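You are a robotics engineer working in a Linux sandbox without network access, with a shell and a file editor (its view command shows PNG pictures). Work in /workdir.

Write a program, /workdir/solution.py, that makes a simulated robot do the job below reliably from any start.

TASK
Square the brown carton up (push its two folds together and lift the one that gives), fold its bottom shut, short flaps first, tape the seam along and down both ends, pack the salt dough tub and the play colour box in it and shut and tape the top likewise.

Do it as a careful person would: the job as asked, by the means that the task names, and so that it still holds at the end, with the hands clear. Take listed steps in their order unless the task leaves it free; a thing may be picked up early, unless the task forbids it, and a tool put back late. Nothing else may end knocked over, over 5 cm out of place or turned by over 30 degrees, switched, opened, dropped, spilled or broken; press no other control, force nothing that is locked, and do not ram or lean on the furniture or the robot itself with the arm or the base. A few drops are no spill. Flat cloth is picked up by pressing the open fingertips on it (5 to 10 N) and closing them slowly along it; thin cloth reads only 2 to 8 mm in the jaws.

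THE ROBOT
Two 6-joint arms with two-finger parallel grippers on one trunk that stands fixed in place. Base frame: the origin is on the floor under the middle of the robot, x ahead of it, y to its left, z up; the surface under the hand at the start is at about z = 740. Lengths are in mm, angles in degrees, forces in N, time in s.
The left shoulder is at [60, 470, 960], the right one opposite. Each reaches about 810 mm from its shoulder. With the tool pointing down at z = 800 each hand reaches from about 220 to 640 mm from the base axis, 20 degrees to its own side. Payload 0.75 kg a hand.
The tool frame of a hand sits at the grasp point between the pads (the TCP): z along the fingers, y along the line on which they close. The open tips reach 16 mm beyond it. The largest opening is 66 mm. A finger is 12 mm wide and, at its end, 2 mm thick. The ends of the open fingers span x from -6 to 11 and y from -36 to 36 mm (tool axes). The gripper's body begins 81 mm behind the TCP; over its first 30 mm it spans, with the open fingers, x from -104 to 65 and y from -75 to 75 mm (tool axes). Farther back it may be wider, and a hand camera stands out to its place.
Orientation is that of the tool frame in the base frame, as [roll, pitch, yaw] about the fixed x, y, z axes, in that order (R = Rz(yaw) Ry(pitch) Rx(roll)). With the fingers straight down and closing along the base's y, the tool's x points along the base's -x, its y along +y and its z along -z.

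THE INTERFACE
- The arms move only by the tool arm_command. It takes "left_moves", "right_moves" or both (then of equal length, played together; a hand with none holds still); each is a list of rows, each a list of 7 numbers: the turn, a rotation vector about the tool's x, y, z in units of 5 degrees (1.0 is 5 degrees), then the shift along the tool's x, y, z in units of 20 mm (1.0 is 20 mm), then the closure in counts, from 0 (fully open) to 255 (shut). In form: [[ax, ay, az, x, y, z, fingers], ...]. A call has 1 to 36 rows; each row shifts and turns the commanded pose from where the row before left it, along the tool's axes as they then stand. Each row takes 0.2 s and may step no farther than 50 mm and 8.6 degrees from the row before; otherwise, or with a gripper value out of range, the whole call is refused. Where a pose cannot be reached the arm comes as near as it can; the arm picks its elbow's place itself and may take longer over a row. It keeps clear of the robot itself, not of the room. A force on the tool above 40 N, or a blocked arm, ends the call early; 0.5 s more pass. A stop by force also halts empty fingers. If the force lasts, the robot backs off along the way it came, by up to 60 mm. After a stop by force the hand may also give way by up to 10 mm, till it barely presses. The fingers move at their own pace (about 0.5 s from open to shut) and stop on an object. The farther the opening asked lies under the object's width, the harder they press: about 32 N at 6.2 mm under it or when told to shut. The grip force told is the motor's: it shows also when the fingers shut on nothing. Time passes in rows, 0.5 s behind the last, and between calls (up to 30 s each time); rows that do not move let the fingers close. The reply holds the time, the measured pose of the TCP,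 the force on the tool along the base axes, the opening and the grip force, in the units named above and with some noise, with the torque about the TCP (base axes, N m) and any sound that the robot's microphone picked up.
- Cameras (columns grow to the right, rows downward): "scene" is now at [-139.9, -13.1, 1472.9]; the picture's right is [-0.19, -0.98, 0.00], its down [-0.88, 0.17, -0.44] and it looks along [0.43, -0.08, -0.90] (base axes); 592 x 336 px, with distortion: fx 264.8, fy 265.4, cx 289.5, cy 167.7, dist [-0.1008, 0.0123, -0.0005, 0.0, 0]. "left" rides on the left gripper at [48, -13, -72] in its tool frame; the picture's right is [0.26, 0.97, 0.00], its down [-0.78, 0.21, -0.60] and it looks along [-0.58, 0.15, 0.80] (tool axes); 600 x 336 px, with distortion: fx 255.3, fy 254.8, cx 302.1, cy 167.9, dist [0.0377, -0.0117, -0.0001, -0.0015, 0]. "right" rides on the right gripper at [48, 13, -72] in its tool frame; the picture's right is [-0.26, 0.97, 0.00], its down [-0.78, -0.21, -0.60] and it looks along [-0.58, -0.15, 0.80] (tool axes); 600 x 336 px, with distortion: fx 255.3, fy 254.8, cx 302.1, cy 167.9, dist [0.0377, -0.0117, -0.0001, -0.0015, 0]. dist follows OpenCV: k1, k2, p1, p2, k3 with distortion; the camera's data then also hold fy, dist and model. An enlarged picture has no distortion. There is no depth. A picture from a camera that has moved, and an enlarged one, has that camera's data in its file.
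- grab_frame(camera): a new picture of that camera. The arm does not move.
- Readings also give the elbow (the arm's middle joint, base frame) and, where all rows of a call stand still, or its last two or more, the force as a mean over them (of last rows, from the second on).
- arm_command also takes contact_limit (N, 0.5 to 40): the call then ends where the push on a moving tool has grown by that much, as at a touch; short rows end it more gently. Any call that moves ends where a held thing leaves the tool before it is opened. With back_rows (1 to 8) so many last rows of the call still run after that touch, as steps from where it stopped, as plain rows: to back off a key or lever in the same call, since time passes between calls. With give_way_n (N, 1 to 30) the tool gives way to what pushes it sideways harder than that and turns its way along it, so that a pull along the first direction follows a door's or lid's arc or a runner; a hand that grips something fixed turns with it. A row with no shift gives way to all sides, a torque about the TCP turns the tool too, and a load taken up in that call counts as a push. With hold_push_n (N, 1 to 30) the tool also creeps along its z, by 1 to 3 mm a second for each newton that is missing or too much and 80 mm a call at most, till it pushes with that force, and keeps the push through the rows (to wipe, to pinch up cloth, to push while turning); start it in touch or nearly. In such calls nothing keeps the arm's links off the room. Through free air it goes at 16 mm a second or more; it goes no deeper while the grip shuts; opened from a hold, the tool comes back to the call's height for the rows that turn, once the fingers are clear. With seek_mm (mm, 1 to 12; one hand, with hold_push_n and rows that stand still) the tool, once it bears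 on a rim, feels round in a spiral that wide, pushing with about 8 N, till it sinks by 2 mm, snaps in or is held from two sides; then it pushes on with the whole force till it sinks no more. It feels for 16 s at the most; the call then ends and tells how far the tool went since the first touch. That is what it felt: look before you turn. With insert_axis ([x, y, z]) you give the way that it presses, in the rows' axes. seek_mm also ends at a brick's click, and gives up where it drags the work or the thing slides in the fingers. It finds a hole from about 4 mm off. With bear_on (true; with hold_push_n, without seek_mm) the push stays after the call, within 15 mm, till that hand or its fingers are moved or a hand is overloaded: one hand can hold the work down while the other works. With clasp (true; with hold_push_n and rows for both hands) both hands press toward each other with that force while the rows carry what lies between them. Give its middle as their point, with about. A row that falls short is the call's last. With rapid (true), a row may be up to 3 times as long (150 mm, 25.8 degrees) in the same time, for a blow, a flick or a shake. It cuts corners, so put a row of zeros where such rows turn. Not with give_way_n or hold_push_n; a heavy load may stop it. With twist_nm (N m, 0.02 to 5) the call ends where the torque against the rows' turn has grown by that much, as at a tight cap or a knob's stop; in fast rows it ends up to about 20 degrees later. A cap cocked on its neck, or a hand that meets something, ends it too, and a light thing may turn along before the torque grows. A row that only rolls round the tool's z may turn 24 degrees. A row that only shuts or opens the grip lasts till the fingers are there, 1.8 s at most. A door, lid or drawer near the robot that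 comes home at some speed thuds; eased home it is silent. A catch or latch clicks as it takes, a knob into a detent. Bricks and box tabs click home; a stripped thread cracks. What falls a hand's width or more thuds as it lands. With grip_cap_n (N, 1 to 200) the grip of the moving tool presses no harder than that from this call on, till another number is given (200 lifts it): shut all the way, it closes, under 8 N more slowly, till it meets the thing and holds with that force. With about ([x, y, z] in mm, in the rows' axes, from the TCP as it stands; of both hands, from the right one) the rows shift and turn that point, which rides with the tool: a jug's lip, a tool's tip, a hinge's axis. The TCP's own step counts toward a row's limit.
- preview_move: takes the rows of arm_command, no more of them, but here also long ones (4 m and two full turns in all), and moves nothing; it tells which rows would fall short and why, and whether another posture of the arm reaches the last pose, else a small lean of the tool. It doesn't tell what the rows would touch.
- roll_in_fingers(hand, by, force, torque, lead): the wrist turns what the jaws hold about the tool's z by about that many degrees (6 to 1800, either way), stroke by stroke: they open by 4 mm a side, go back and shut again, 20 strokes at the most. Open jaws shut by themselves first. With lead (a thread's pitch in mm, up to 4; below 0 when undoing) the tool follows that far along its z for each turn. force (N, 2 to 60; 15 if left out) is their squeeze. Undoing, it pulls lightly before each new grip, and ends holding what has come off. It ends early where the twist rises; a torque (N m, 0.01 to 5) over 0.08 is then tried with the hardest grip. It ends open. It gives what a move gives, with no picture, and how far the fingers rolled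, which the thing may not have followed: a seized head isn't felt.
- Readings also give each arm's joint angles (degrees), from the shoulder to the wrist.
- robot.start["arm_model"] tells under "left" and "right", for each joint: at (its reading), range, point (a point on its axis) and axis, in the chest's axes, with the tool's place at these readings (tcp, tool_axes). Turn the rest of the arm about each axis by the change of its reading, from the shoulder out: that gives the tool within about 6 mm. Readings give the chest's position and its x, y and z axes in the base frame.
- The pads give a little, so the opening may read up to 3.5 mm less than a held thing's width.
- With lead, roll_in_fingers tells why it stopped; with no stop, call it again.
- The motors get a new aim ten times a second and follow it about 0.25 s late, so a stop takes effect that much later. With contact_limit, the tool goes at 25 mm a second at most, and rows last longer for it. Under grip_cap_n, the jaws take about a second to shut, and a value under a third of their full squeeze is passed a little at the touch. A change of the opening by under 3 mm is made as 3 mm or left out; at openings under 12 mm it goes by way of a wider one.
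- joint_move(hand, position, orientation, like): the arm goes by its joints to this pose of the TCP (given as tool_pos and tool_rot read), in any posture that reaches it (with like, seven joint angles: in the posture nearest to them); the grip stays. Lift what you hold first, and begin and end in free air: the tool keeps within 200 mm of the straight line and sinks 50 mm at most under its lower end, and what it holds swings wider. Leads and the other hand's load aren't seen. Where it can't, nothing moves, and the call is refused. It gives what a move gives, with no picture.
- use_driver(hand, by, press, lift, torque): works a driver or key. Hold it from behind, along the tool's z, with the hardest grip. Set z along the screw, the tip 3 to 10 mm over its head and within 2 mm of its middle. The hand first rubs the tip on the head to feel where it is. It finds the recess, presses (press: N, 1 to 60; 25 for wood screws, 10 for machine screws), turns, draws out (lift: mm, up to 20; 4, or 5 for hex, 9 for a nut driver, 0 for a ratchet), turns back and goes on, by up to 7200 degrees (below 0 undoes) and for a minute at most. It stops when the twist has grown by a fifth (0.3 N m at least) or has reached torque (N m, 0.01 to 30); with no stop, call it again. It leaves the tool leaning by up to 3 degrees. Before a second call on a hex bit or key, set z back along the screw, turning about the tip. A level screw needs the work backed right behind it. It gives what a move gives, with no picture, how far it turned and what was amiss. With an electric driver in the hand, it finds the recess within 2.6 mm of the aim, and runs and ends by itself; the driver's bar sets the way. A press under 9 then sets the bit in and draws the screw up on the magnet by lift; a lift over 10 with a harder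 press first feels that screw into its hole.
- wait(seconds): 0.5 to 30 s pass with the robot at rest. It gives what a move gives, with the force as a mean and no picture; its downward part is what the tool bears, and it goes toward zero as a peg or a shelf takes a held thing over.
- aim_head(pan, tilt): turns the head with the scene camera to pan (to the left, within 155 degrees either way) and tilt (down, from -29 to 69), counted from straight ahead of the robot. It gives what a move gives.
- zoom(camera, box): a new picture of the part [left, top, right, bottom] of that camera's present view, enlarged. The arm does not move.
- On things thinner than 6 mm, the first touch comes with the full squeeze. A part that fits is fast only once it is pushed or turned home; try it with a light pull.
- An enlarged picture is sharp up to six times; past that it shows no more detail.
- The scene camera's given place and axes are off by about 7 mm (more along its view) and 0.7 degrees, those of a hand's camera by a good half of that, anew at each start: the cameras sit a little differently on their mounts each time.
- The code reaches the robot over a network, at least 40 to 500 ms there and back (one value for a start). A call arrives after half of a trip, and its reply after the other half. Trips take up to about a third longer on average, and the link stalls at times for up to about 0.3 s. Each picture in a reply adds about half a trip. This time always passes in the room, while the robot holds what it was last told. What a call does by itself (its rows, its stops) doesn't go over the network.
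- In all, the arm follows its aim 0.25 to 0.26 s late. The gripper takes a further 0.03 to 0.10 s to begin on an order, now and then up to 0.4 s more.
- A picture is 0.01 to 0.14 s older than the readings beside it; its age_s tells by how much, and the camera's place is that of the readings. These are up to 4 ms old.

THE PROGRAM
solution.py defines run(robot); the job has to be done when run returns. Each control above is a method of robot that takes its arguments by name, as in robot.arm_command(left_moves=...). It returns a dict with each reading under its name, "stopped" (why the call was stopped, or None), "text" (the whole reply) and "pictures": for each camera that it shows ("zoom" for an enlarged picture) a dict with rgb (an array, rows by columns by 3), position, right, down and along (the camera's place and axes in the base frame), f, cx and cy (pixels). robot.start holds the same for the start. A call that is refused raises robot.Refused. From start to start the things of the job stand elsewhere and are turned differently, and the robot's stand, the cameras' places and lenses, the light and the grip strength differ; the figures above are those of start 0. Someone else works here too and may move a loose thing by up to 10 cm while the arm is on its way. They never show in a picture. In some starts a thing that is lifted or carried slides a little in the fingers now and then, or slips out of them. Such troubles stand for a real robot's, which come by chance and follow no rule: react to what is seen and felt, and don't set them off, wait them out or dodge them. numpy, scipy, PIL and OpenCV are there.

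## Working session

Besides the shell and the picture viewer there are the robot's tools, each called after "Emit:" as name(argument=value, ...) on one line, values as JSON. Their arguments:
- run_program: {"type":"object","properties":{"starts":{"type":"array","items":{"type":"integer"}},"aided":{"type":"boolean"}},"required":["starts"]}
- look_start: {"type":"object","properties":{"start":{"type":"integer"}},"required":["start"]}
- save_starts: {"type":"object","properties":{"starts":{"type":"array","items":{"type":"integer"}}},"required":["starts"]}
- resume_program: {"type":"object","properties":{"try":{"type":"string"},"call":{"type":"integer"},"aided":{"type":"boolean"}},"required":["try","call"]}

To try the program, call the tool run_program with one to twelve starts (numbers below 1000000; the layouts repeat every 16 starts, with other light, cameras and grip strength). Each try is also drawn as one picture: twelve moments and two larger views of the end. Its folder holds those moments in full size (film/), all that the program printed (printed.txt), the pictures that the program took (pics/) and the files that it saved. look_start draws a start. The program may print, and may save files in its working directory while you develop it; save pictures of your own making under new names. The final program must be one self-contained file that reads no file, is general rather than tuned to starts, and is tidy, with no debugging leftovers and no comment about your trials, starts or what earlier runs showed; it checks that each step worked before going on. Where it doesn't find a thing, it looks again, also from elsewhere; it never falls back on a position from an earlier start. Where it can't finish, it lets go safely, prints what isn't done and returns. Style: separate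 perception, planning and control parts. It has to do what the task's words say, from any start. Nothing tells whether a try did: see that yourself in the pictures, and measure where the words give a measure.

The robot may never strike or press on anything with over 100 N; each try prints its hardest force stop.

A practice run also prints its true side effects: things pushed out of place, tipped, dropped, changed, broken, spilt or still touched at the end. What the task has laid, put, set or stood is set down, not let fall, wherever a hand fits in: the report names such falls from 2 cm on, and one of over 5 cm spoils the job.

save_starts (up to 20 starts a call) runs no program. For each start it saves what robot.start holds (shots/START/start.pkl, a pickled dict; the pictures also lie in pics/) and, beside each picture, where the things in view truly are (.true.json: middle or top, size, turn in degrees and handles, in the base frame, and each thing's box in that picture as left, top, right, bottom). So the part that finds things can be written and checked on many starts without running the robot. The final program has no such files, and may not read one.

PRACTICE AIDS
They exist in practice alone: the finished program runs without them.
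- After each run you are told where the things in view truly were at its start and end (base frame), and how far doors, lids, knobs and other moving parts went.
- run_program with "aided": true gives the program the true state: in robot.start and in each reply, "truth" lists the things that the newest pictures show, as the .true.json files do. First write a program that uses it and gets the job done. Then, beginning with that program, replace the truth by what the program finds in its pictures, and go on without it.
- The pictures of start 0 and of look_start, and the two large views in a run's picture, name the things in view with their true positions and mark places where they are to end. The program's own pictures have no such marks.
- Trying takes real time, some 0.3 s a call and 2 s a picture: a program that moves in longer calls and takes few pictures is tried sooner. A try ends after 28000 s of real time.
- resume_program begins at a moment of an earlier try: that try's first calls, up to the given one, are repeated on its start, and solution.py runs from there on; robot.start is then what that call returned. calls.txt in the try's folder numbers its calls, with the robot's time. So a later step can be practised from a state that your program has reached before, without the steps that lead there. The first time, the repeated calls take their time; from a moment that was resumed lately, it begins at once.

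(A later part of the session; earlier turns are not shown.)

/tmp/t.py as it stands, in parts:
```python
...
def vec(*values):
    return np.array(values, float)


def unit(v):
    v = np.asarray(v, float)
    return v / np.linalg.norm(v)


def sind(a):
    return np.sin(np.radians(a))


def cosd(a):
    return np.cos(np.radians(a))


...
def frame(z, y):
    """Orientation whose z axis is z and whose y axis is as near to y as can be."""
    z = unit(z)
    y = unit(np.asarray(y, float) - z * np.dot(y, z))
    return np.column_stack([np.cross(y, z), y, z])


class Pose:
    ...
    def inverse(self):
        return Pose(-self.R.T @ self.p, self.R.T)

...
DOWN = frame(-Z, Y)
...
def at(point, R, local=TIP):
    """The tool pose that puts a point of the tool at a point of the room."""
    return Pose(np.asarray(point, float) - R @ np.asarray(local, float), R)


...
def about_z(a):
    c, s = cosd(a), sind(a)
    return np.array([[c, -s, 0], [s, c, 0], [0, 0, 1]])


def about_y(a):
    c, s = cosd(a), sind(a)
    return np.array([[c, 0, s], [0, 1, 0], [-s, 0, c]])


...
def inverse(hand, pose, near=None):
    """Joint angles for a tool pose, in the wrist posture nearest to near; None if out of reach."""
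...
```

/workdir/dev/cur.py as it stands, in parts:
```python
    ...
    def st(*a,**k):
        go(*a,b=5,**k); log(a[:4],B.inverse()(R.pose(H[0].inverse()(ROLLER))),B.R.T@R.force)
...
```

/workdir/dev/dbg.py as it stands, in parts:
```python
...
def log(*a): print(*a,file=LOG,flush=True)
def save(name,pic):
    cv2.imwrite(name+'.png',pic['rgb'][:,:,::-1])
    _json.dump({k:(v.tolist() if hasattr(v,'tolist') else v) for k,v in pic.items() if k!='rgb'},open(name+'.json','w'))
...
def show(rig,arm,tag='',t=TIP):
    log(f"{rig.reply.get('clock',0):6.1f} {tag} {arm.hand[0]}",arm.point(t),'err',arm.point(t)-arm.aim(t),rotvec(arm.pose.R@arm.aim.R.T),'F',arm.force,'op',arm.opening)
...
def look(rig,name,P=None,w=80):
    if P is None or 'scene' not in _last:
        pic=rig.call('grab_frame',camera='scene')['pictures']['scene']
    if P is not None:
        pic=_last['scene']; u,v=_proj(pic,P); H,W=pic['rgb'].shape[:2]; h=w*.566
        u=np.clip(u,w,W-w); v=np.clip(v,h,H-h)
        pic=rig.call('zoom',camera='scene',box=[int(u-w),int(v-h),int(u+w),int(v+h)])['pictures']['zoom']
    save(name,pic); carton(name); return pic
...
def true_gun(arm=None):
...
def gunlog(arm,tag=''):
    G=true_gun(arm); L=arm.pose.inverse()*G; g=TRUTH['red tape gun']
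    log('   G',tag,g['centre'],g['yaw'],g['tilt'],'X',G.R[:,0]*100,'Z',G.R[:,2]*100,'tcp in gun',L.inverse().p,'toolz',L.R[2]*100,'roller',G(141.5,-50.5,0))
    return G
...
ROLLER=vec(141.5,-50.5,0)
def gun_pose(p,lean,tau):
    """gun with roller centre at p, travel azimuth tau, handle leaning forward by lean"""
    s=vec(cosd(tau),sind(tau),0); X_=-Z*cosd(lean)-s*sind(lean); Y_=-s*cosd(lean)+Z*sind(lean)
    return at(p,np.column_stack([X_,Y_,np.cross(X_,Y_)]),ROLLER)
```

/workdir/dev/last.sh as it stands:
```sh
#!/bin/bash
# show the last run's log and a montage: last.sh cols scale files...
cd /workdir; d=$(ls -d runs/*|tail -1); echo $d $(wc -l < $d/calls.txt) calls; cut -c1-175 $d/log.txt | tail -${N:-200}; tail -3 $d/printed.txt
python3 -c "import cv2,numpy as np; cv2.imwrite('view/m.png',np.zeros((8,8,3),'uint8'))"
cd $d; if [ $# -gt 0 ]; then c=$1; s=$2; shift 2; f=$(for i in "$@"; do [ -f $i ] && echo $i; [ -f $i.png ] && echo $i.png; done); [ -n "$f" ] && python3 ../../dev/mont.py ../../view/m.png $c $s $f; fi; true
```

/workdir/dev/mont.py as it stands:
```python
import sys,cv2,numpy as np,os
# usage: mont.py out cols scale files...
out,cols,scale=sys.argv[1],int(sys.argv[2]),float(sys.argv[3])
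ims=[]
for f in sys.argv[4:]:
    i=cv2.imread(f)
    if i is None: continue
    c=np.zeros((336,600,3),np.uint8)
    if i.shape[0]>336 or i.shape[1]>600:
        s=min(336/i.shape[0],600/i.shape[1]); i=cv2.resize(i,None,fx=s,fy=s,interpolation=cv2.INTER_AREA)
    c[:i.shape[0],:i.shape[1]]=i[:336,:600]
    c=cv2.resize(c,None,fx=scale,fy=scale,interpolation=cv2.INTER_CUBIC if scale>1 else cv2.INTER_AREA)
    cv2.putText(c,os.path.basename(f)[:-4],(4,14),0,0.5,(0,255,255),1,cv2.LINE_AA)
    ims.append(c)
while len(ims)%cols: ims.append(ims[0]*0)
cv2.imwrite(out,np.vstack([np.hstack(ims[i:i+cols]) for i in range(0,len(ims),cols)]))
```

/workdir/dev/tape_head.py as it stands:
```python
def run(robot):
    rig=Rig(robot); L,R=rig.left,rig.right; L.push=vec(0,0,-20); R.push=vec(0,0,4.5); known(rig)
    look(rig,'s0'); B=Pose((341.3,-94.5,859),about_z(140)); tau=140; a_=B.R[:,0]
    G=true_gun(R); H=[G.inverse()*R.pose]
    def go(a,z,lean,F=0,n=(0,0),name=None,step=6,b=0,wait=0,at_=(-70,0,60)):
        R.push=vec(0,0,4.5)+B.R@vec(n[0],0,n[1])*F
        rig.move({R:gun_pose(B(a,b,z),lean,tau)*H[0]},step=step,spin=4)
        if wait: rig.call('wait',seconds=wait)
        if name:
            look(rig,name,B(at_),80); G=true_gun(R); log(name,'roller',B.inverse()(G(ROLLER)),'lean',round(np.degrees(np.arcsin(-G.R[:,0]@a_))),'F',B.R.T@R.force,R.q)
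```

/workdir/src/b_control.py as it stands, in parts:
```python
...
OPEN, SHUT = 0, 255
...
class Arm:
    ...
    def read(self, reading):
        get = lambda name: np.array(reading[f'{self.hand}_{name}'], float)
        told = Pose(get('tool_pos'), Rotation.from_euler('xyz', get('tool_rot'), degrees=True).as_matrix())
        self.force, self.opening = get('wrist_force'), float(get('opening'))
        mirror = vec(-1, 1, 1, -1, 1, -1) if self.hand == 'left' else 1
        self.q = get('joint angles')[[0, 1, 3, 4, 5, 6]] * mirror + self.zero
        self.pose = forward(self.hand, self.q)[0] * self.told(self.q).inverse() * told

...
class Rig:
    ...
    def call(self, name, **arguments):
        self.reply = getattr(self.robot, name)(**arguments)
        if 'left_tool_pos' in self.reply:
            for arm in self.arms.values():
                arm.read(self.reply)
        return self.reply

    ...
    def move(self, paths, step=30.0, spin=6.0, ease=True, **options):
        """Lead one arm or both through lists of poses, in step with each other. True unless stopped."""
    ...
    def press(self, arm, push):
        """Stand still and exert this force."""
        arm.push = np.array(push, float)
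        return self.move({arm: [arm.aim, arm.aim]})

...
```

View /workdir/view/m.png

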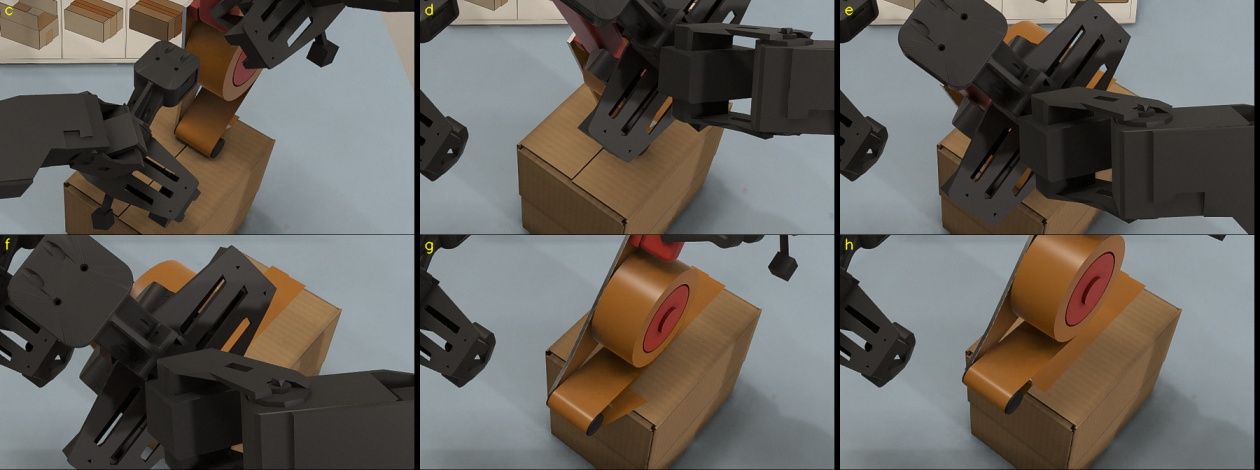

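```bash
cd /workdir; cat dev/tape_head.py - <<'EOF' | sed 's/L.push=vec(0,0,-20)/L.push=vec(0,0,0)/' | dev/x.sh
    rig.move({R:R.aim+vec(100,-250,30)})
    look(rig,'a',B(0,0,50),70); look(rig,'b',B(90,0,40),35)
    cam=vec(48,13,-72); al=unit(vec(-.58,-.15,.8))
    T=at(B(100,0,45),about_z(-90)@DOWN@about_y(-20),cam+al*260); log(T.p,inverse('left',T))
    rig.move({L:T})
    save('c',rig.call('zoom',camera='left',box=[150,80,450,250])['pictures']['zoom'])
EOF
```

```text
(no output)
```

Emit:
resume_program(try="062_start12", call=228, aided=true)

```text
start 12: the program ran to its end; ended at 428 s after 6 calls; force stops 0; side effects: parcel gun is still touched; picture: runs/063_start12/film.png
truly, at the start (base frame, mm): brown carton middle [403.0, 5.0, 742.0], turned -90.0 degrees; salt dough tub middle [442.0, 196.0, 771.0], turned 13.0 degrees; brown carton inside top [361.0, 5.0, 813.0], turned -90.0 degrees; play colour box middle [466.0, 296.0, 765.0], turned -91.0 degrees; brown carton back bottom flap middle [319.0, -135.0, 751.0], turned to 0.0 degrees (shut 90.0, open 0.0); brown carton back wall middle [403.0, -135.0, 751.0], turned to 178.0 degrees (shut 90.0, open 0.0); brown carton front bottom flap middle [319.0, 5.0, 742.0], turned to 0.0 degrees (shut 90.0, open 0.0); brown carton left bottom flap middle [323.0, 35.0, 748.0], turned to 0.0 degrees (shut 90.0, open 0.0); brown carton back top flap middle [487.0, -135.0, 751.0], turned to 0.0 degrees (shut 90.0, open 0.0); brown carton left wall middle [403.0, 35.0, 748.0], turned to 2.0 degrees (shut 90.0, open 0.0); brown carton front top flap middle [487.0, 5.0, 742.0], turned to 0.0 degrees (shut 90.0, open 0.0); brown carton left top flap middle [483.0, 35.0, 748.0],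 turned to 0.0 degrees (shut 90.0, open 0.0); pin cap middle [423.0, 450.0, 749.0], turned 90.0 degrees; press piston middle [528.0, 445.0, 777.0], turned 90.0 degrees; noodle die middle [328.0, 450.0, 747.0], turned 90.0 degrees; red tape gun middle [442.0, -371.0, 769.0], turned 10.0 degrees
truly, at the end (base frame, mm): brown carton middle [294.0, -147.0, 859.0], turned -41.0 degrees; salt dough tub middle [301.0, 340.0, 771.0], turned 13.0 degrees; brown carton inside top [341.0, -92.0, 901.0], turned -41.0 degrees; play colour box middle [466.0, 296.0, 765.0], turned -91.0 degrees; red tape gun middle [411.0, -332.0, 1104.0], turned 139.0 degrees; brown carton left bottom flap middle [291.0, -50.0, 903.0], turned to 90.0 degrees (shut 90.0, open 0.0); brown carton left wall middle [264.0, -26.0, 859.0], turned to 89.2 degrees (shut 90.0, open 0.0); brown carton back bottom flap middle [366.0, -66.0, 907.0], turned to 90.2 degrees (shut 90.0, open 0.0); brown carton back wall middle [389.0, -39.0, 859.0], turned to 90.8 degrees (shut 90.0, open 0.0); brown carton front bottom flap middle [317.0, -120.0, 907.0], turned to 90.3 degrees (shut 90.0, open 0.0); brown carton left top flap middle [264.0, -26.0, 779.0], turned to -0.0 degrees (shut 90.0, open 0.0); brown carton right bottom flap middle [392.0, -136.0, 903.0], turned to 90.0 degrees (shut 90.0, open 0.0); brown carton back top flap middle [389.0, -39.0, 775.0], turned to -0.1 degrees (shut 90.0, open 0.0); brown carton right wall middle [419.0, -159.0, 859.0], turned to 89.2 degrees (shut 90.0, open 0.0); brown carton front top flap middle [294.0, -146.0, 775.0], turned to 1.3 degrees (shut 90.0, open 0.0); noodle die middle [328.0, 450.0, 747.0], turned 90.0 degrees
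truly, parts that move: brown carton back bottom flap turns from 90 (shut) to 0 (open) degrees: 0 at the start, 0 to 90.3 on the way, 90.2 at the end; brown carton back wall turns from 90 (shut) to 0 (open) degrees: 178 at the start, 90.7 to 178 on the way, 90.8 at the end; brown carton front bottom flap turns from 90 (shut) to 0 (open) degrees: 0 at the start, 0 to 90.3 on the way, 90.3 at the end; brown carton left bottom flap turns from 90 (shut) to 0 (open) degrees: 0 at the start, 0 to 90 on the way, 90 at the end; brown carton back top flap turns from 90 (shut) to 0 (open) degrees: 0 at the start, -0.1 to 0 on the way, -0.1 at the end; brown carton left wall turns from 90 (shut) to 0 (open) degrees: 2 at the start, 2 to 89.3 on the way, 89.2 at the end; brown carton front top flap turns from 90 (shut) to 0 (open) degrees: 0 at the start, 0 to 2.8 on the way, 1.3 at the end; brown carton left top flap turns from 90 (shut) to 0 (open) degrees: 0 at the start, 0 to 0 on the way, -0 at the end
```

```bash
cd /workdir; dev/last.sh 2 1 a b c | sed 's/[a-z]*f=-\?0 \?//g'
```

```text
runs/063_start12 234 calls
   T s0 ([294.0, -147.0, 859.0], -41.0, 90) bbf=90 bw=91 fbf=90 ftf=1 lbf=90 lw=89 rbf=90 rw=89
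   T a ([294.0, -147.0, 859.0], -41.0, 90) bbf=90 bw=91 fbf=90 ftf=1 lbf=90 lw=89 rbf=90 rw=89
   T b ([294.0, -147.0, 859.0], -41.0, 90) bbf=90 bw=91 fbf=90 ftf=1 lbf=90 lw=89 rbf=90 rw=89
[290.7 113.  996.7] [-51.4   3.6 100.2 -14.1  61.1  43.8]
```

View /workdir/view/m.png

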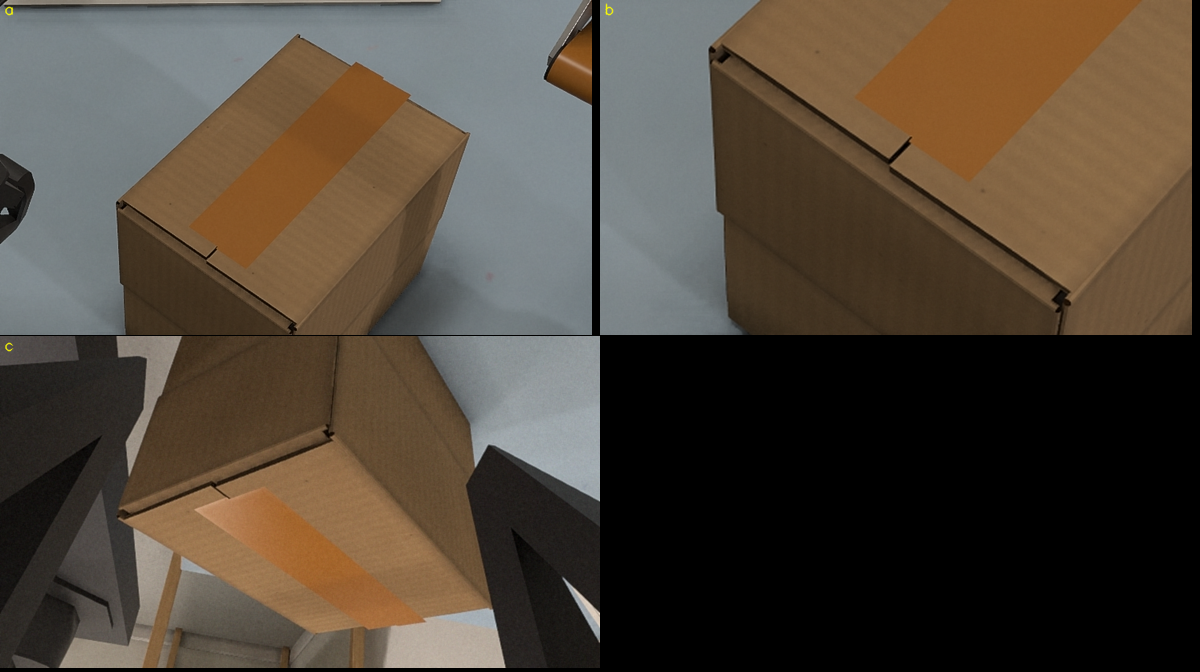

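```bash
cd /workdir; cat dev/tape_head.py - <<'EOF' | sed 's/L.push=vec(0,0,-20)/L.push=vec(0,0,0)/' | dev/x.sh
    rig.move({R:R.aim+vec(0,0,60)})
    rig.move({R:R.aim+vec(150,-250,0)})
    look(rig,'a',B(0,0,50),55)
    # friction test: closed left hand presses and drags
    L.closure=SHUT; RL=frame(-Z*cosd(25)-a_*sind(25),-B.R[:,1])
    rig.move({L:[at(B(0,0,110),RL),at(B(0,-45,110),RL),at(B(0,-45,54),RL)]}); rig.press(L,(0,0,-10)); look(rig,'b',B(0,0,50),80); show(rig,L)
    for k in range(2):
        rig.move({L:L.aim+a_*25},step=6); look(rig,'b',B(0,0,50),80); show(rig,L)
EOF
grep -n "" runs/062_start12/calls.txt | sed -n '210,222p' | cut -c1-80
```

```text
210:210 396.0 s arm_command
211:211 399.1 s arm_command
212:212 400.5 s arm_command
213:213 401.9 s arm_command
214:214 401.9 s zoom
215:215 403.3 s arm_command
216:216 404.7 s arm_command
217:217 406.1 s arm_command
218:218 406.1 s zoom
219:219 408.0 s arm_command
220:220 409.6 s arm_command
221:221 409.6 s zoom
222:222 412.1 s arm_command
```

Emit:
resume_program(try="061_start12", call=214, aided=true)

```text
start 12: the program ran to its end; ended at 411 s after 11 calls; force stops 0; side effects: parcel back bottom is still touched; parcel gun is still touched; picture: runs/064_start12/film.png
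truly, at the start (base frame, mm): brown carton middle [403.0, 5.0, 742.0], turned -90.0 degrees; salt dough tub middle [442.0, 196.0, 771.0], turned 13.0 degrees; brown carton inside top [361.0, 5.0, 813.0], turned -90.0 degrees; play colour box middle [466.0, 296.0, 765.0], turned -91.0 degrees; brown carton back bottom flap middle [319.0, -135.0, 751.0], turned to 0.0 degrees (shut 90.0, open 0.0); brown carton back wall middle [403.0, -135.0, 751.0], turned to 178.0 degrees (shut 90.0, open 0.0); brown carton front bottom flap middle [319.0, 5.0, 742.0], turned to 0.0 degrees (shut 90.0, open 0.0); brown carton left bottom flap middle [323.0, 35.0, 748.0], turned to 0.0 degrees (shut 90.0, open 0.0); brown carton back top flap middle [487.0, -135.0, 751.0], turned to 0.0 degrees (shut 90.0, open 0.0); brown carton left wall middle [403.0, 35.0, 748.0], turned to 2.0 degrees (shut 90.0, open 0.0); brown carton front top flap middle [487.0, 5.0, 742.0], turned to 0.0 degrees (shut 90.0, open 0.0); brown carton left top flap middle [483.0, 35.0, 748.0], turned to 0.0 degrees (shut 90.0, open 0.0); pin cap middle [423.0, 450.0, 749.0], turned 90.0 degrees; press piston middle [528.0, 445.0, 777.0], turned 90.0 degrees; noodle die middle [328.0, 450.0, 747.0], turned 90.0 degrees; red tape gun middle [442.0, -371.0, 769.0], turned 10.0 degrees
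truly, at the end (base frame, mm): brown carton middle [265.0, -123.0, 859.0], turned -35.0 degrees; salt dough tub middle [301.0, 340.0, 771.0], turned 13.0 degrees; brown carton inside top [305.0, -64.0, 901.0], turned -35.0 degrees; play colour box middle [466.0, 296.0, 765.0], turned -91.0 degrees; brown carton back bottom flap middle [327.0, -35.0, 908.0], turned to 88.0 degrees (shut 90.0, open 0.0); brown carton back wall middle [348.0, -5.0, 859.0], turned to 90.8 degrees (shut 90.0, open 0.0); brown carton left bottom flap middle [251.0, -27.0, 903.0], turned to 89.6 degrees (shut 90.0, open 0.0); red tape gun middle [457.0, -323.0, 1145.0], turned -32.0 degrees; brown carton front bottom flap middle [285.0, -93.0, 908.0], turned to 88.2 degrees (shut 90.0, open 0.0); brown carton right bottom flap middle [361.0, -101.0, 904.0], turned to 89.6 degrees (shut 90.0, open 0.0); brown carton left wall middle [222.0, -6.0, 859.0], turned to 89.2 degrees (shut 90.0, open 0.0); brown carton right wall middle [390.0, -122.0, 859.0], turned to 89.2 degrees (shut 90.0, open 0.0); brown carton left top flap middle [222.0, -6.0, 779.0], turned to -0.0 degrees (shut 90.0, open 0.0); brown carton front top flap middle [265.0, -122.0, 775.0], turned to 1.2 degrees (shut 90.0, open 0.0); carton leaflet middle [767.0, -65.0, 873.0], turned -90.0 degrees
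truly, parts that move: brown carton back bottom flap turns from 90 (shut) to 0 (open) degrees: 0 at the start, 0 to 90.3 on the way, 88 at the end; brown carton back wall turns from 90 (shut) to 0 (open) degrees: 178 at the start, 90.7 to 178 on the way, 90.8 at the end; brown carton front bottom flap turns from 90 (shut) to 0 (open) degrees: 0 at the start, 0 to 90.3 on the way, 88.2 at the end; brown carton left bottom flap turns from 90 (shut) to 0 (open) degrees: 0 at the start, 0 to 90 on the way, 89.6 at the end; brown carton back top flap turns from 90 (shut) to 0 (open) degrees: 0 at the start, -0.5 to 0 on the way, -0.3 at the end; brown carton left wall turns from 90 (shut) to 0 (open) degrees: 2 at the start, 2 to 89.3 on the way, 89.2 at the end; brown carton front top flap turns from 90 (shut) to 0 (open) degrees: 0 at the start, 0 to 2.8 on the way, 1.2 at the end; brown carton left top flap turns from 90 (shut) to 0 (open) degrees: 0 at the start, 0 to 0 on the way, -0 at the end
```

```bash
cd /workdir; dev/last.sh 2 1 a b | sed 's/[a-z]*f=-\?0 \?//g'
```

```text
runs/064_start12 225 calls
   T s0 ([295.0, -147.0, 859.0], -40.0, 90) bbf=88 bw=91 fbf=88 ftf=1 lbf=90 lw=89 rbf=90 rw=89
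   ! arm_command heard: snap
   T a ([295.0, -147.0, 859.0], -40.0, 90) bbf=88 bw=91 fbf=88 ftf=1 lbf=90 lw=89 rbf=90 rw=89
   T b ([295.0, -147.0, 859.0], -40.0, 90) bbf=88 bw=91 fbf=88 ftf=1 lbf=90 lw=89 rbf=90 rw=89
   0.0  l [372.  -60.2 912.8] err [ 1.7 -0.1 -0.2] [ 0.2 -0.2  0. ] F [ 2.5 -4.6  9.8] op 0.0
   T b ([278.0, -135.0, 859.0], -38.0, 90) bbf=88 bw=91 fbf=88 ftf=1 lbf=90 lw=89 rbf=90 rw=89
   0.0  l [350.8 -45.  912.7] err [-0.3 -1.1 -0.3] [ 0.  -0.4 -0.3] F [  7.1 -12.1   3.5] op 0.0
   T b ([265.0, -123.0, 859.0], -35.0, 90) bbf=88 bw=91 fbf=88 ftf=1 lbf=90 lw=89 rbf=90 rw=89
   0.0  l [331.8 -28.6 912.9] err [-0.1 -0.7 -0.1] [ 0.1 -0.4 -0.2] F [  7.2 -11.5   2.2] op 0.0
```

View /workdir/view/m.png

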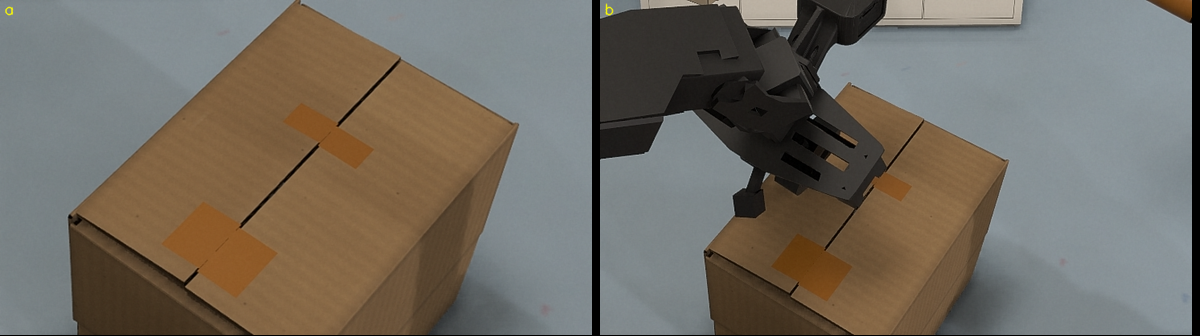

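```bash
cd /workdir; python3 - <<'EOF'
s=open('dev/tape_head.py').read()
s+='''    def st(a,z,lean,fa=0,fz=0,b=5,step=6):
        R.push=vec(0,0,4.5)+B.R@vec(fa,0,fz)
        rig.move({R:gun_pose(B(a,b,z),lean,tau)*H[0]},step=step,spin=4)
        log((a,z,lean,fa,fz),B.inverse()(R.pose(H[0].inverse()(ROLLER))),B.R.T@R.force,R.opening)
'''
open('dev/tape_head.py','w').write(s)
EOF
cat dev/tape_head.py - <<'EOF' | sed 's/L.push=vec(0,0,-20); R.push=vec(0,0,4.5)/R.push=vec(0,0,-8)/' | dev/x.sh
    gunlog(R); log(B.inverse()(G(ROLLER)))
    L.closure=SHUT; u=vec(cosd(110),sind(110),0); RL=frame(-Z*cosd(38)-u*sind(38),-np.cross(Z,u))
    rig.move({L:[at(B(-20,-120,120),RL),at(B(-30,-5,100),RL),at(B(-30,-5,54),RL)]}); rig.press(L,(0,0,-22)); show(rig,L); log(L.q)
    st(90,63,35,4,-14); st(98,63,48,4,-14); look(rig,'a',B(60,0,60),80); log(R.q)
    st(107,62,50,1,-14); st(113,56,50,-6,-12); st(115.5,47,50,-12,-6); look(rig,'b',B(60,0,60),80)
    st(115.5,25,50,-13,-4); st(115.5,0,50,-13,-4); look(rig,'c',B(60,0,60),80); log(R.q)
    st(125,0,50); st(145,10,45); st(165,30,35); st(165,90,10)
    L.push=vec(0,0,0); rig.move({L:L.aim+50*Z}); rig.move({L:L.aim+vec(0,200,0)})
    rig.move({R:R.aim+vec(150,-250,0)})
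    look(rig,'d',B(60,0,30),55)
EOF
```

```text
(no output)
```

Emit:
resume_program(try="062_start12", call=218, aided=true)

```text
start 12: the program ran to its end; ended at 437 s after 21 calls; force stops 0; side effects: parcel gun is still touched; parcel gun does not stay where it was left; picture: runs/065_start12/film.png
truly, at the start (base frame, mm): brown carton middle [403.0, 5.0, 742.0], turned -90.0 degrees; salt dough tub middle [442.0, 196.0, 771.0], turned 13.0 degrees; brown carton inside top [361.0, 5.0, 813.0], turned -90.0 degrees; play colour box middle [466.0, 296.0, 765.0], turned -91.0 degrees; brown carton back bottom flap middle [319.0, -135.0, 751.0], turned to 0.0 degrees (shut 90.0, open 0.0); brown carton back wall middle [403.0, -135.0, 751.0], turned to 178.0 degrees (shut 90.0, open 0.0); brown carton front bottom flap middle [319.0, 5.0, 742.0], turned to 0.0 degrees (shut 90.0, open 0.0); brown carton left bottom flap middle [323.0, 35.0, 748.0], turned to 0.0 degrees (shut 90.0, open 0.0); brown carton back top flap middle [487.0, -135.0, 751.0], turned to 0.0 degrees (shut 90.0, open 0.0); brown carton left wall middle [403.0, 35.0, 748.0], turned to 2.0 degrees (shut 90.0, open 0.0); brown carton front top flap middle [487.0, 5.0, 742.0], turned to 0.0 degrees (shut 90.0, open 0.0); brown carton left top flap middle [483.0, 35.0, 748.0], turned to 0.0 degrees (shut 90.0, open 0.0); pin cap middle [423.0, 450.0, 749.0], turned 90.0 degrees; press piston middle [528.0, 445.0, 777.0], turned 90.0 degrees; noodle die middle [328.0, 450.0, 747.0], turned 90.0 degrees; red tape gun middle [442.0, -371.0, 769.0], turned 10.0 degrees
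truly, at the end (base frame, mm): brown carton middle [294.0, -144.0, 859.0], turned -41.0 degrees; salt dough tub middle [301.0, 340.0, 771.0], turned 13.0 degrees; brown carton inside top [340.0, -90.0, 901.0], turned -41.0 degrees; play colour box middle [466.0, 296.0, 765.0], turned -91.0 degrees; red tape gun middle [364.0, -287.0, 1095.0], turned -123.0 degrees; brown carton back bottom flap middle [365.0, -64.0, 907.0], turned to 90.3 degrees (shut 90.0, open 0.0); brown carton left bottom flap middle [291.0, -48.0, 903.0], turned to 90.0 degrees (shut 90.0, open 0.0); brown carton back wall middle [389.0, -37.0, 859.0], turned to 90.8 degrees (shut 90.0, open 0.0); brown carton left wall middle [264.0, -24.0, 859.0], turned to 89.2 degrees (shut 90.0, open 0.0); brown carton front bottom flap middle [317.0, -117.0, 907.0], turned to 90.2 degrees (shut 90.0, open 0.0); brown carton right bottom flap middle [392.0, -133.0, 903.0], turned to 90.0 degrees (shut 90.0, open 0.0); brown carton left top flap middle [264.0, -24.0, 779.0], turned to -0.0 degrees (shut 90.0, open 0.0); brown carton right wall middle [419.0, -157.0, 859.0], turned to 89.2 degrees (shut 90.0, open 0.0); brown carton front top flap middle [294.0, -144.0, 775.0], turned to 0.5 degrees (shut 90.0, open 0.0); noodle die middle [328.0, 450.0, 747.0], turned 90.0 degrees; pin cap middle [423.0, 450.0, 749.0], turned 90.0 degrees
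truly, parts that move: brown carton back bottom flap turns from 90 (shut) to 0 (open) degrees: 0 at the start, 0 to 90.4 on the way, 90.3 at the end; brown carton back wall turns from 90 (shut) to 0 (open) degrees: 178 at the start, 90.7 to 178 on the way, 90.8 at the end; brown carton front bottom flap turns from 90 (shut) to 0 (open) degrees: 0 at the start, 0 to 90.3 on the way, 90.2 at the end; brown carton left bottom flap turns from 90 (shut) to 0 (open) degrees: 0 at the start, 0 to 90.2 on the way, 90 at the end; brown carton back top flap turns from 90 (shut) to 0 (open) degrees: 0 at the start, 0 to 0 on the way, 0 at the end; brown carton left wall turns from 90 (shut) to 0 (open) degrees: 2 at the start, 2 to 89.3 on the way, 89.2 at the end; brown carton front top flap turns from 90 (shut) to 0 (open) degrees: 0 at the start, 0 to 2.8 on the way, 0.5 at the end; brown carton left top flap turns from 90 (shut) to 0 (open) degrees: 0 at the start, 0 to 0 on the way, -0 at the end
```

```bash
cd /workdir; dev/last.sh 2 0.8 a b c d | sed 's/[a-z]*f=-\?0 \?//g'
```

```text
runs/065_start12 239 calls
   T s0 ([294.0, -147.0, 859.0], -41.0, 90) bbf=90 bw=91 fbf=90 ftf=1 lbf=90 lw=89 rbf=90 rw=89
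   G  [256.0, -34.0, 1069.0] -41.0 90 X [ 36.4 -32.5 -87.3] Z [-66.5 -74.6  -0. ] tcp in gun [-52.8 -16.7   7.1] toolz [ 65.4   0.2 -75.6] roller [274.7 -50.6 920.9]
[79.3  9.2 61.9]
 410.7  l [ 362.1 -112.9  912.5] err [-5.3 -2.9 -0.5] [-0.4 -0.  -0.8] F [-1.   3.  16.6] op 0.0
[-60.5  38.6  65.8 -10.5  38.1  16.4]
(90, 63, 35, 4, -14) [87.9 12.8 45.9] [-8.3  6.9 -3.5] 21.8
(98, 63, 48, 4, -14) [100.9  13.6  41.2] [-10.9   8.2  -5.4] 21.8
   T a ([293.0, -147.0, 859.0], -41.0, 90) bbf=90 bw=91 fbf=90 ftf=2 lbf=90 lw=89 rbf=90 rw=89
[ 98.4  23.2  79.1 -63.8  77.9  41.3]
(107, 62, 50, 1, -14) [101.7  14.2  39.3] [-9.9  7.5 -5.6] 21.6
(113, 56, 50, -6, -12) [95.2 11.8 37.7] [-9.3  9.2 -4.1] 21.8
   ! arm_command heard: snap
(115.5, 47, 50, -12, -6) [84.1  6.7 34.1] [ 3.1  0.7 -0.2] 21.8
   T b ([293.0, -147.0, 859.0], -41.0, 90) bbf=90 bw=91 fbf=90 ftf=2 lbf=90 lw=89 rbf=90 rw=89
(115.5, 25, 50, -13, -4) [81.   5.7 15. ] [1.6 1.1 1.2] 21.8
(115.5, 0, 50, -13, -4) [ 80.8   6.9 -10.1] [2.9 1.  0.8] 21.8
   T c ([293.0, -147.0, 859.0], -41.0, 90) bbf=90 bw=91 fbf=90 ftf=2 lbf=90 lw=89 rbf=90 rw=89
[ 96.3  29.3  81.  -66.5  77.7  50.1]
(125, 0, 50, 0, 0) [123.1   6.8  -6.7] [-10.6   8.   -4.3] 21.6
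(145, 10, 45, 0, 0) [143.4   5.1   4.4] [ 1.3 -0.3 -9.4] 21.6
(165, 30, 35, 0, 0) [160.7   3.   26. ] [ 6.4 -4.  -7.1] 21.6
(165, 90, 10, 0, 0) [157.2   3.4  84.8] [ 7.9 -9.4 -0.1] 21.6
   T d ([294.0, -144.0, 859.0], -41.0, 90) bbf=90 bw=91 fbf=90 lbf=90 lw=89 rbf=90 rw=89
```

View /workdir/view/m.png

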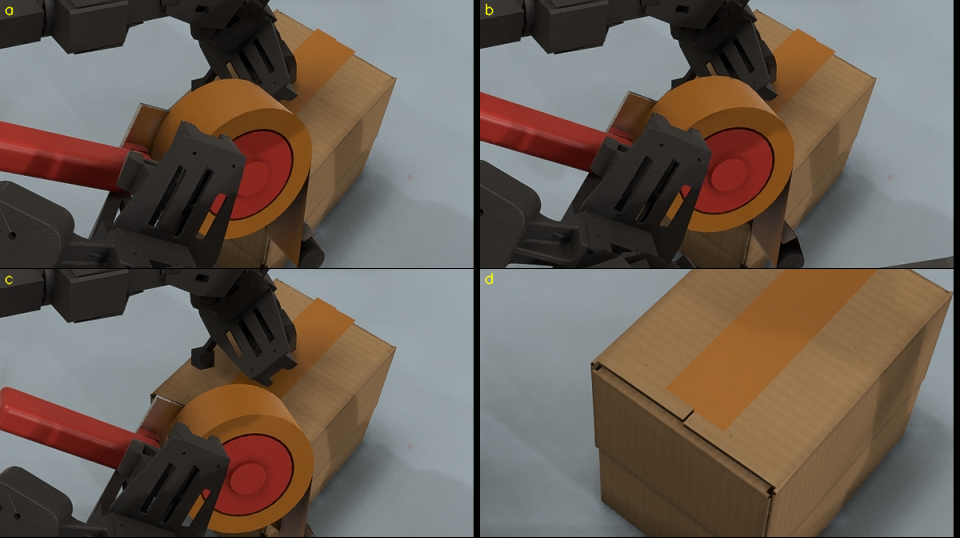

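```bash
cd /workdir; cat dev/tape_head.py - <<'EOF' | sed 's/L.push=vec(0,0,-20); R.push=vec(0,0,4.5)/R.push=vec(0,0,-3)/' | dev/x.sh
    def gl(): 
        look(rig,'t',B(60,0,60),80); G=true_gun(R); Lg=G.inverse()*R.pose; log('     roller',B.inverse()(G(ROLLER)),'toolz',Lg.R[:,2]*100,'Zg',B.R.T@G.R[:,2]*100)
    st(88,61,40,4,-10); gl(); st(96,61,50,4,-10); gl()
    L.closure=SHUT; u=vec(cosd(110),sind(110),0); RL=frame(-Z*cosd(42)-u*sind(42),-np.cross(Z,u))
    rig.move({L:[at(B(-40,-120,120),RL),at(B(-55,-5,100),RL),at(B(-55,-5,52),RL)]}); rig.press(L,(0,0,-22)); show(rig,L); log(L.q); gl()
    look(rig,'a',B(60,0,60),80)
    st(107,60,50,3,-10); gl(); st(113,55,50,-3,-10); gl(); st(115.5,46,50,-9,-6); gl(); look(rig,'b',B(60,0,60),80)
    st(115.5,25,50,-11,-4); gl(); st(115.5,0,50,-11,-4); gl(); look(rig,'c',B(60,0,60),80); log(R.q)
    st(125,0,50); st(145,10,45); st(165,30,35); st(165,90,10)
    L.push=vec(0,0,0); rig.move({L:L.aim+50*Z}); rig.move({L:L.aim+vec(0,200,0)})
    rig.move({R:R.aim+vec(150,-250,0)})
    look(rig,'d',B(60,0,30),55)
EOF
```

```text
(no output)
```

Emit:
resume_program(try="062_start12", call=218, aided=true)

```text
start 12: the program ran to its end; ended at 438 s after 29 calls; force stops 0; side effects: parcel gun is still touched; picture: runs/066_start12/film.png
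truly, at the start (base frame, mm): brown carton middle [403.0, 5.0, 742.0], turned -90.0 degrees; salt dough tub middle [442.0, 196.0, 771.0], turned 13.0 degrees; brown carton inside top [361.0, 5.0, 813.0], turned -90.0 degrees; play colour box middle [466.0, 296.0, 765.0], turned -91.0 degrees; brown carton back bottom flap middle [319.0, -135.0, 751.0], turned to 0.0 degrees (shut 90.0, open 0.0); brown carton back wall middle [403.0, -135.0, 751.0], turned to 178.0 degrees (shut 90.0, open 0.0); brown carton front bottom flap middle [319.0, 5.0, 742.0], turned to 0.0 degrees (shut 90.0, open 0.0); brown carton left bottom flap middle [323.0, 35.0, 748.0], turned to 0.0 degrees (shut 90.0, open 0.0); brown carton back top flap middle [487.0, -135.0, 751.0], turned to 0.0 degrees (shut 90.0, open 0.0); brown carton left wall middle [403.0, 35.0, 748.0], turned to 2.0 degrees (shut 90.0, open 0.0); brown carton front top flap middle [487.0, 5.0, 742.0], turned to 0.0 degrees (shut 90.0, open 0.0); brown carton left top flap middle [483.0, 35.0, 748.0], turned to 0.0 degrees (shut 90.0, open 0.0); pin cap middle [423.0, 450.0, 749.0], turned 90.0 degrees; press piston middle [528.0, 445.0, 777.0], turned 90.0 degrees; noodle die middle [328.0, 450.0, 747.0], turned 90.0 degrees; red tape gun middle [442.0, -371.0, 769.0], turned 10.0 degrees
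truly, at the end (base frame, mm): brown carton middle [294.0, -143.0, 859.0], turned -41.0 degrees; salt dough tub middle [301.0, 340.0, 771.0], turned 13.0 degrees; brown carton inside top [341.0, -89.0, 901.0], turned -41.0 degrees; play colour box middle [466.0, 296.0, 765.0], turned -91.0 degrees; red tape gun middle [386.0, -265.0, 1086.0], turned -29.0 degrees; brown carton back bottom flap middle [366.0, -63.0, 907.0], turned to 90.2 degrees (shut 90.0, open 0.0); brown carton back wall middle [389.0, -35.0, 859.0], turned to 90.8 degrees (shut 90.0, open 0.0); brown carton left bottom flap middle [291.0, -47.0, 901.0], turned to 92.9 degrees (shut 90.0, open 0.0); brown carton left wall middle [264.0, -23.0, 859.0], turned to 89.2 degrees (shut 90.0, open 0.0); brown carton front bottom flap middle [317.0, -116.0, 907.0], turned to 90.5 degrees (shut 90.0, open 0.0); brown carton right bottom flap middle [392.0, -132.0, 902.0], turned to 92.3 degrees (shut 90.0, open 0.0); brown carton back top flap middle [389.0, -36.0, 775.0], turned to 1.3 degrees (shut 90.0, open 0.0); brown carton left top flap middle [264.0, -23.0, 779.0], turned to -0.0 degrees (shut 90.0, open 0.0); brown carton right wall middle [419.0, -156.0, 859.0], turned to 89.2 degrees (shut 90.0, open 0.0); brown carton front top flap middle [294.0, -143.0, 775.0], turned to -0.0 degrees (shut 90.0, open 0.0); carton leaflet middle [767.0, -65.0, 873.0], turned -90.0 degrees
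truly, parts that move: brown carton back bottom flap turns from 90 (shut) to 0 (open) degrees: 0 at the start, 0 to 90.3 on the way, 90.2 at the end; brown carton back wall turns from 90 (shut) to 0 (open) degrees: 178 at the start, 90.8 to 178 on the way, 90.8 at the end; brown carton front bottom flap turns from 90 (shut) to 0 (open) degrees: 0 at the start, 0 to 90.6 on the way, 90.5 at the end; brown carton left bottom flap turns from 90 (shut) to 0 (open) degrees: 0 at the start, 0 to 93.5 on the way, 92.9 at the end; brown carton back top flap turns from 90 (shut) to 0 (open) degrees: 0 at the start, -0.2 to 1.3 on the way, 1.3 at the end; brown carton left wall turns from 90 (shut) to 0 (open) degrees: 2 at the start, 2 to 89.2 on the way, 89.2 at the end; brown carton front top flap turns from 90 (shut) to 0 (open) degrees: 0 at the start, 0 to 1.4 on the way, -0 at the end; brown carton left top flap turns from 90 (shut) to 0 (open) degrees: 0 at the start, 0 to 0 on the way, -0 at the end
```

```bash
cd /workdir; dev/last.sh 2 0.8 a b c d | grep -v "   T "
```

```text
runs/066_start12 247 calls
(88, 61, 40, 4, -10) [85.9  5.3 58.7] [-7.9  6.4  2.2] 22.1
     roller [83.5  6.5 61.2] toolz [ 64.7  -2.3 -76.2] Zg [  2.2 100.    0. ]
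   ! arm_command heard: rip
(96, 61, 50, 4, -10) [92.4  6.2 56.6] [-7.7  5.1  0.4] 22.1
     roller [87.5  7.3 61.4] toolz [ 64.9  -3.9 -76. ] Zg [  2.9 100.    0. ]
 415.4  l [ 378.8 -132.4  913.1] err [-7.9 -6.3  2.1] [-0.8 -0.  -1. ] F [ 3.9 -6.4 22.1] op 0.0
[-59.6  42.2  61.3 -13.8  35.1  19.7]
     roller [90.5  6.4 59.4] toolz [ 65.5  -2.8 -75.5] Zg [  2.1 100.    0. ]
(107, 60, 50, 3, -10) [99.2  5.9 56.1] [-9.2  6.  -0.2] 22.1
     roller [94.1  7.4 61.2] toolz [ 65.   -3.8 -75.9] Zg [  2.9 100.    0. ]
(113, 55, 50, -3, -10) [99.2  5.3 54. ] [-7.2  6.7  2.5] 22.3
     roller [93.2  7.4 60.2] toolz [ 64.4  -4.9 -76.4] Zg [ 5.4 99.9  0. ]
   ! arm_command heard: rip
(115.5, 46, 50, -9, -6) [84.   0.8 49.5] [ 2.8 -0.7  6.7] 22.8
     roller [73.5  4.1 60.4] toolz [ 64.4  -6.  -76.3] Zg [ 8.7 99.6 -0. ]
   ! arm_command heard: rip
(115.5, 25, 50, -11, -4) [76.1 -4.9 38.5] [ 1.9 -1.4 10.1] 24.7
     roller [58.   8.4 60.8] toolz [ 60.9  -6.2 -79.1] Zg [ 8.6 99.5  5.2]
(115.5, 0, 50, -11, -4) [75.  -5.3 14.7] [ 3.5 -2.6  9.8] 29.5
     roller [42.9 33.9 64.5] toolz [ 50.9   1.1 -86.1] Zg [11.1 95.5 27.5]
[ 96.7  28.9  80.2 -69.8  78.4  47.4]
(125, 0, 50, 0, 0) [110.7  -1.3  13.6] [-9.1  7.3  3.5] 29.8
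(145, 10, 45, 0, 0) [133.6   0.7  17.8] [ 0.8 -0.1 -3.5] 30.0
   ! arm_command heard: snap
(165, 30, 35, 0, 0) [160.3   2.6  25.7] [ 8.  -6.2 -5.5] 22.8
(165, 90, 10, 0, 0) [157.5   4.4  83.6] [ 8.2 -9.3 -1.5] 21.8
```

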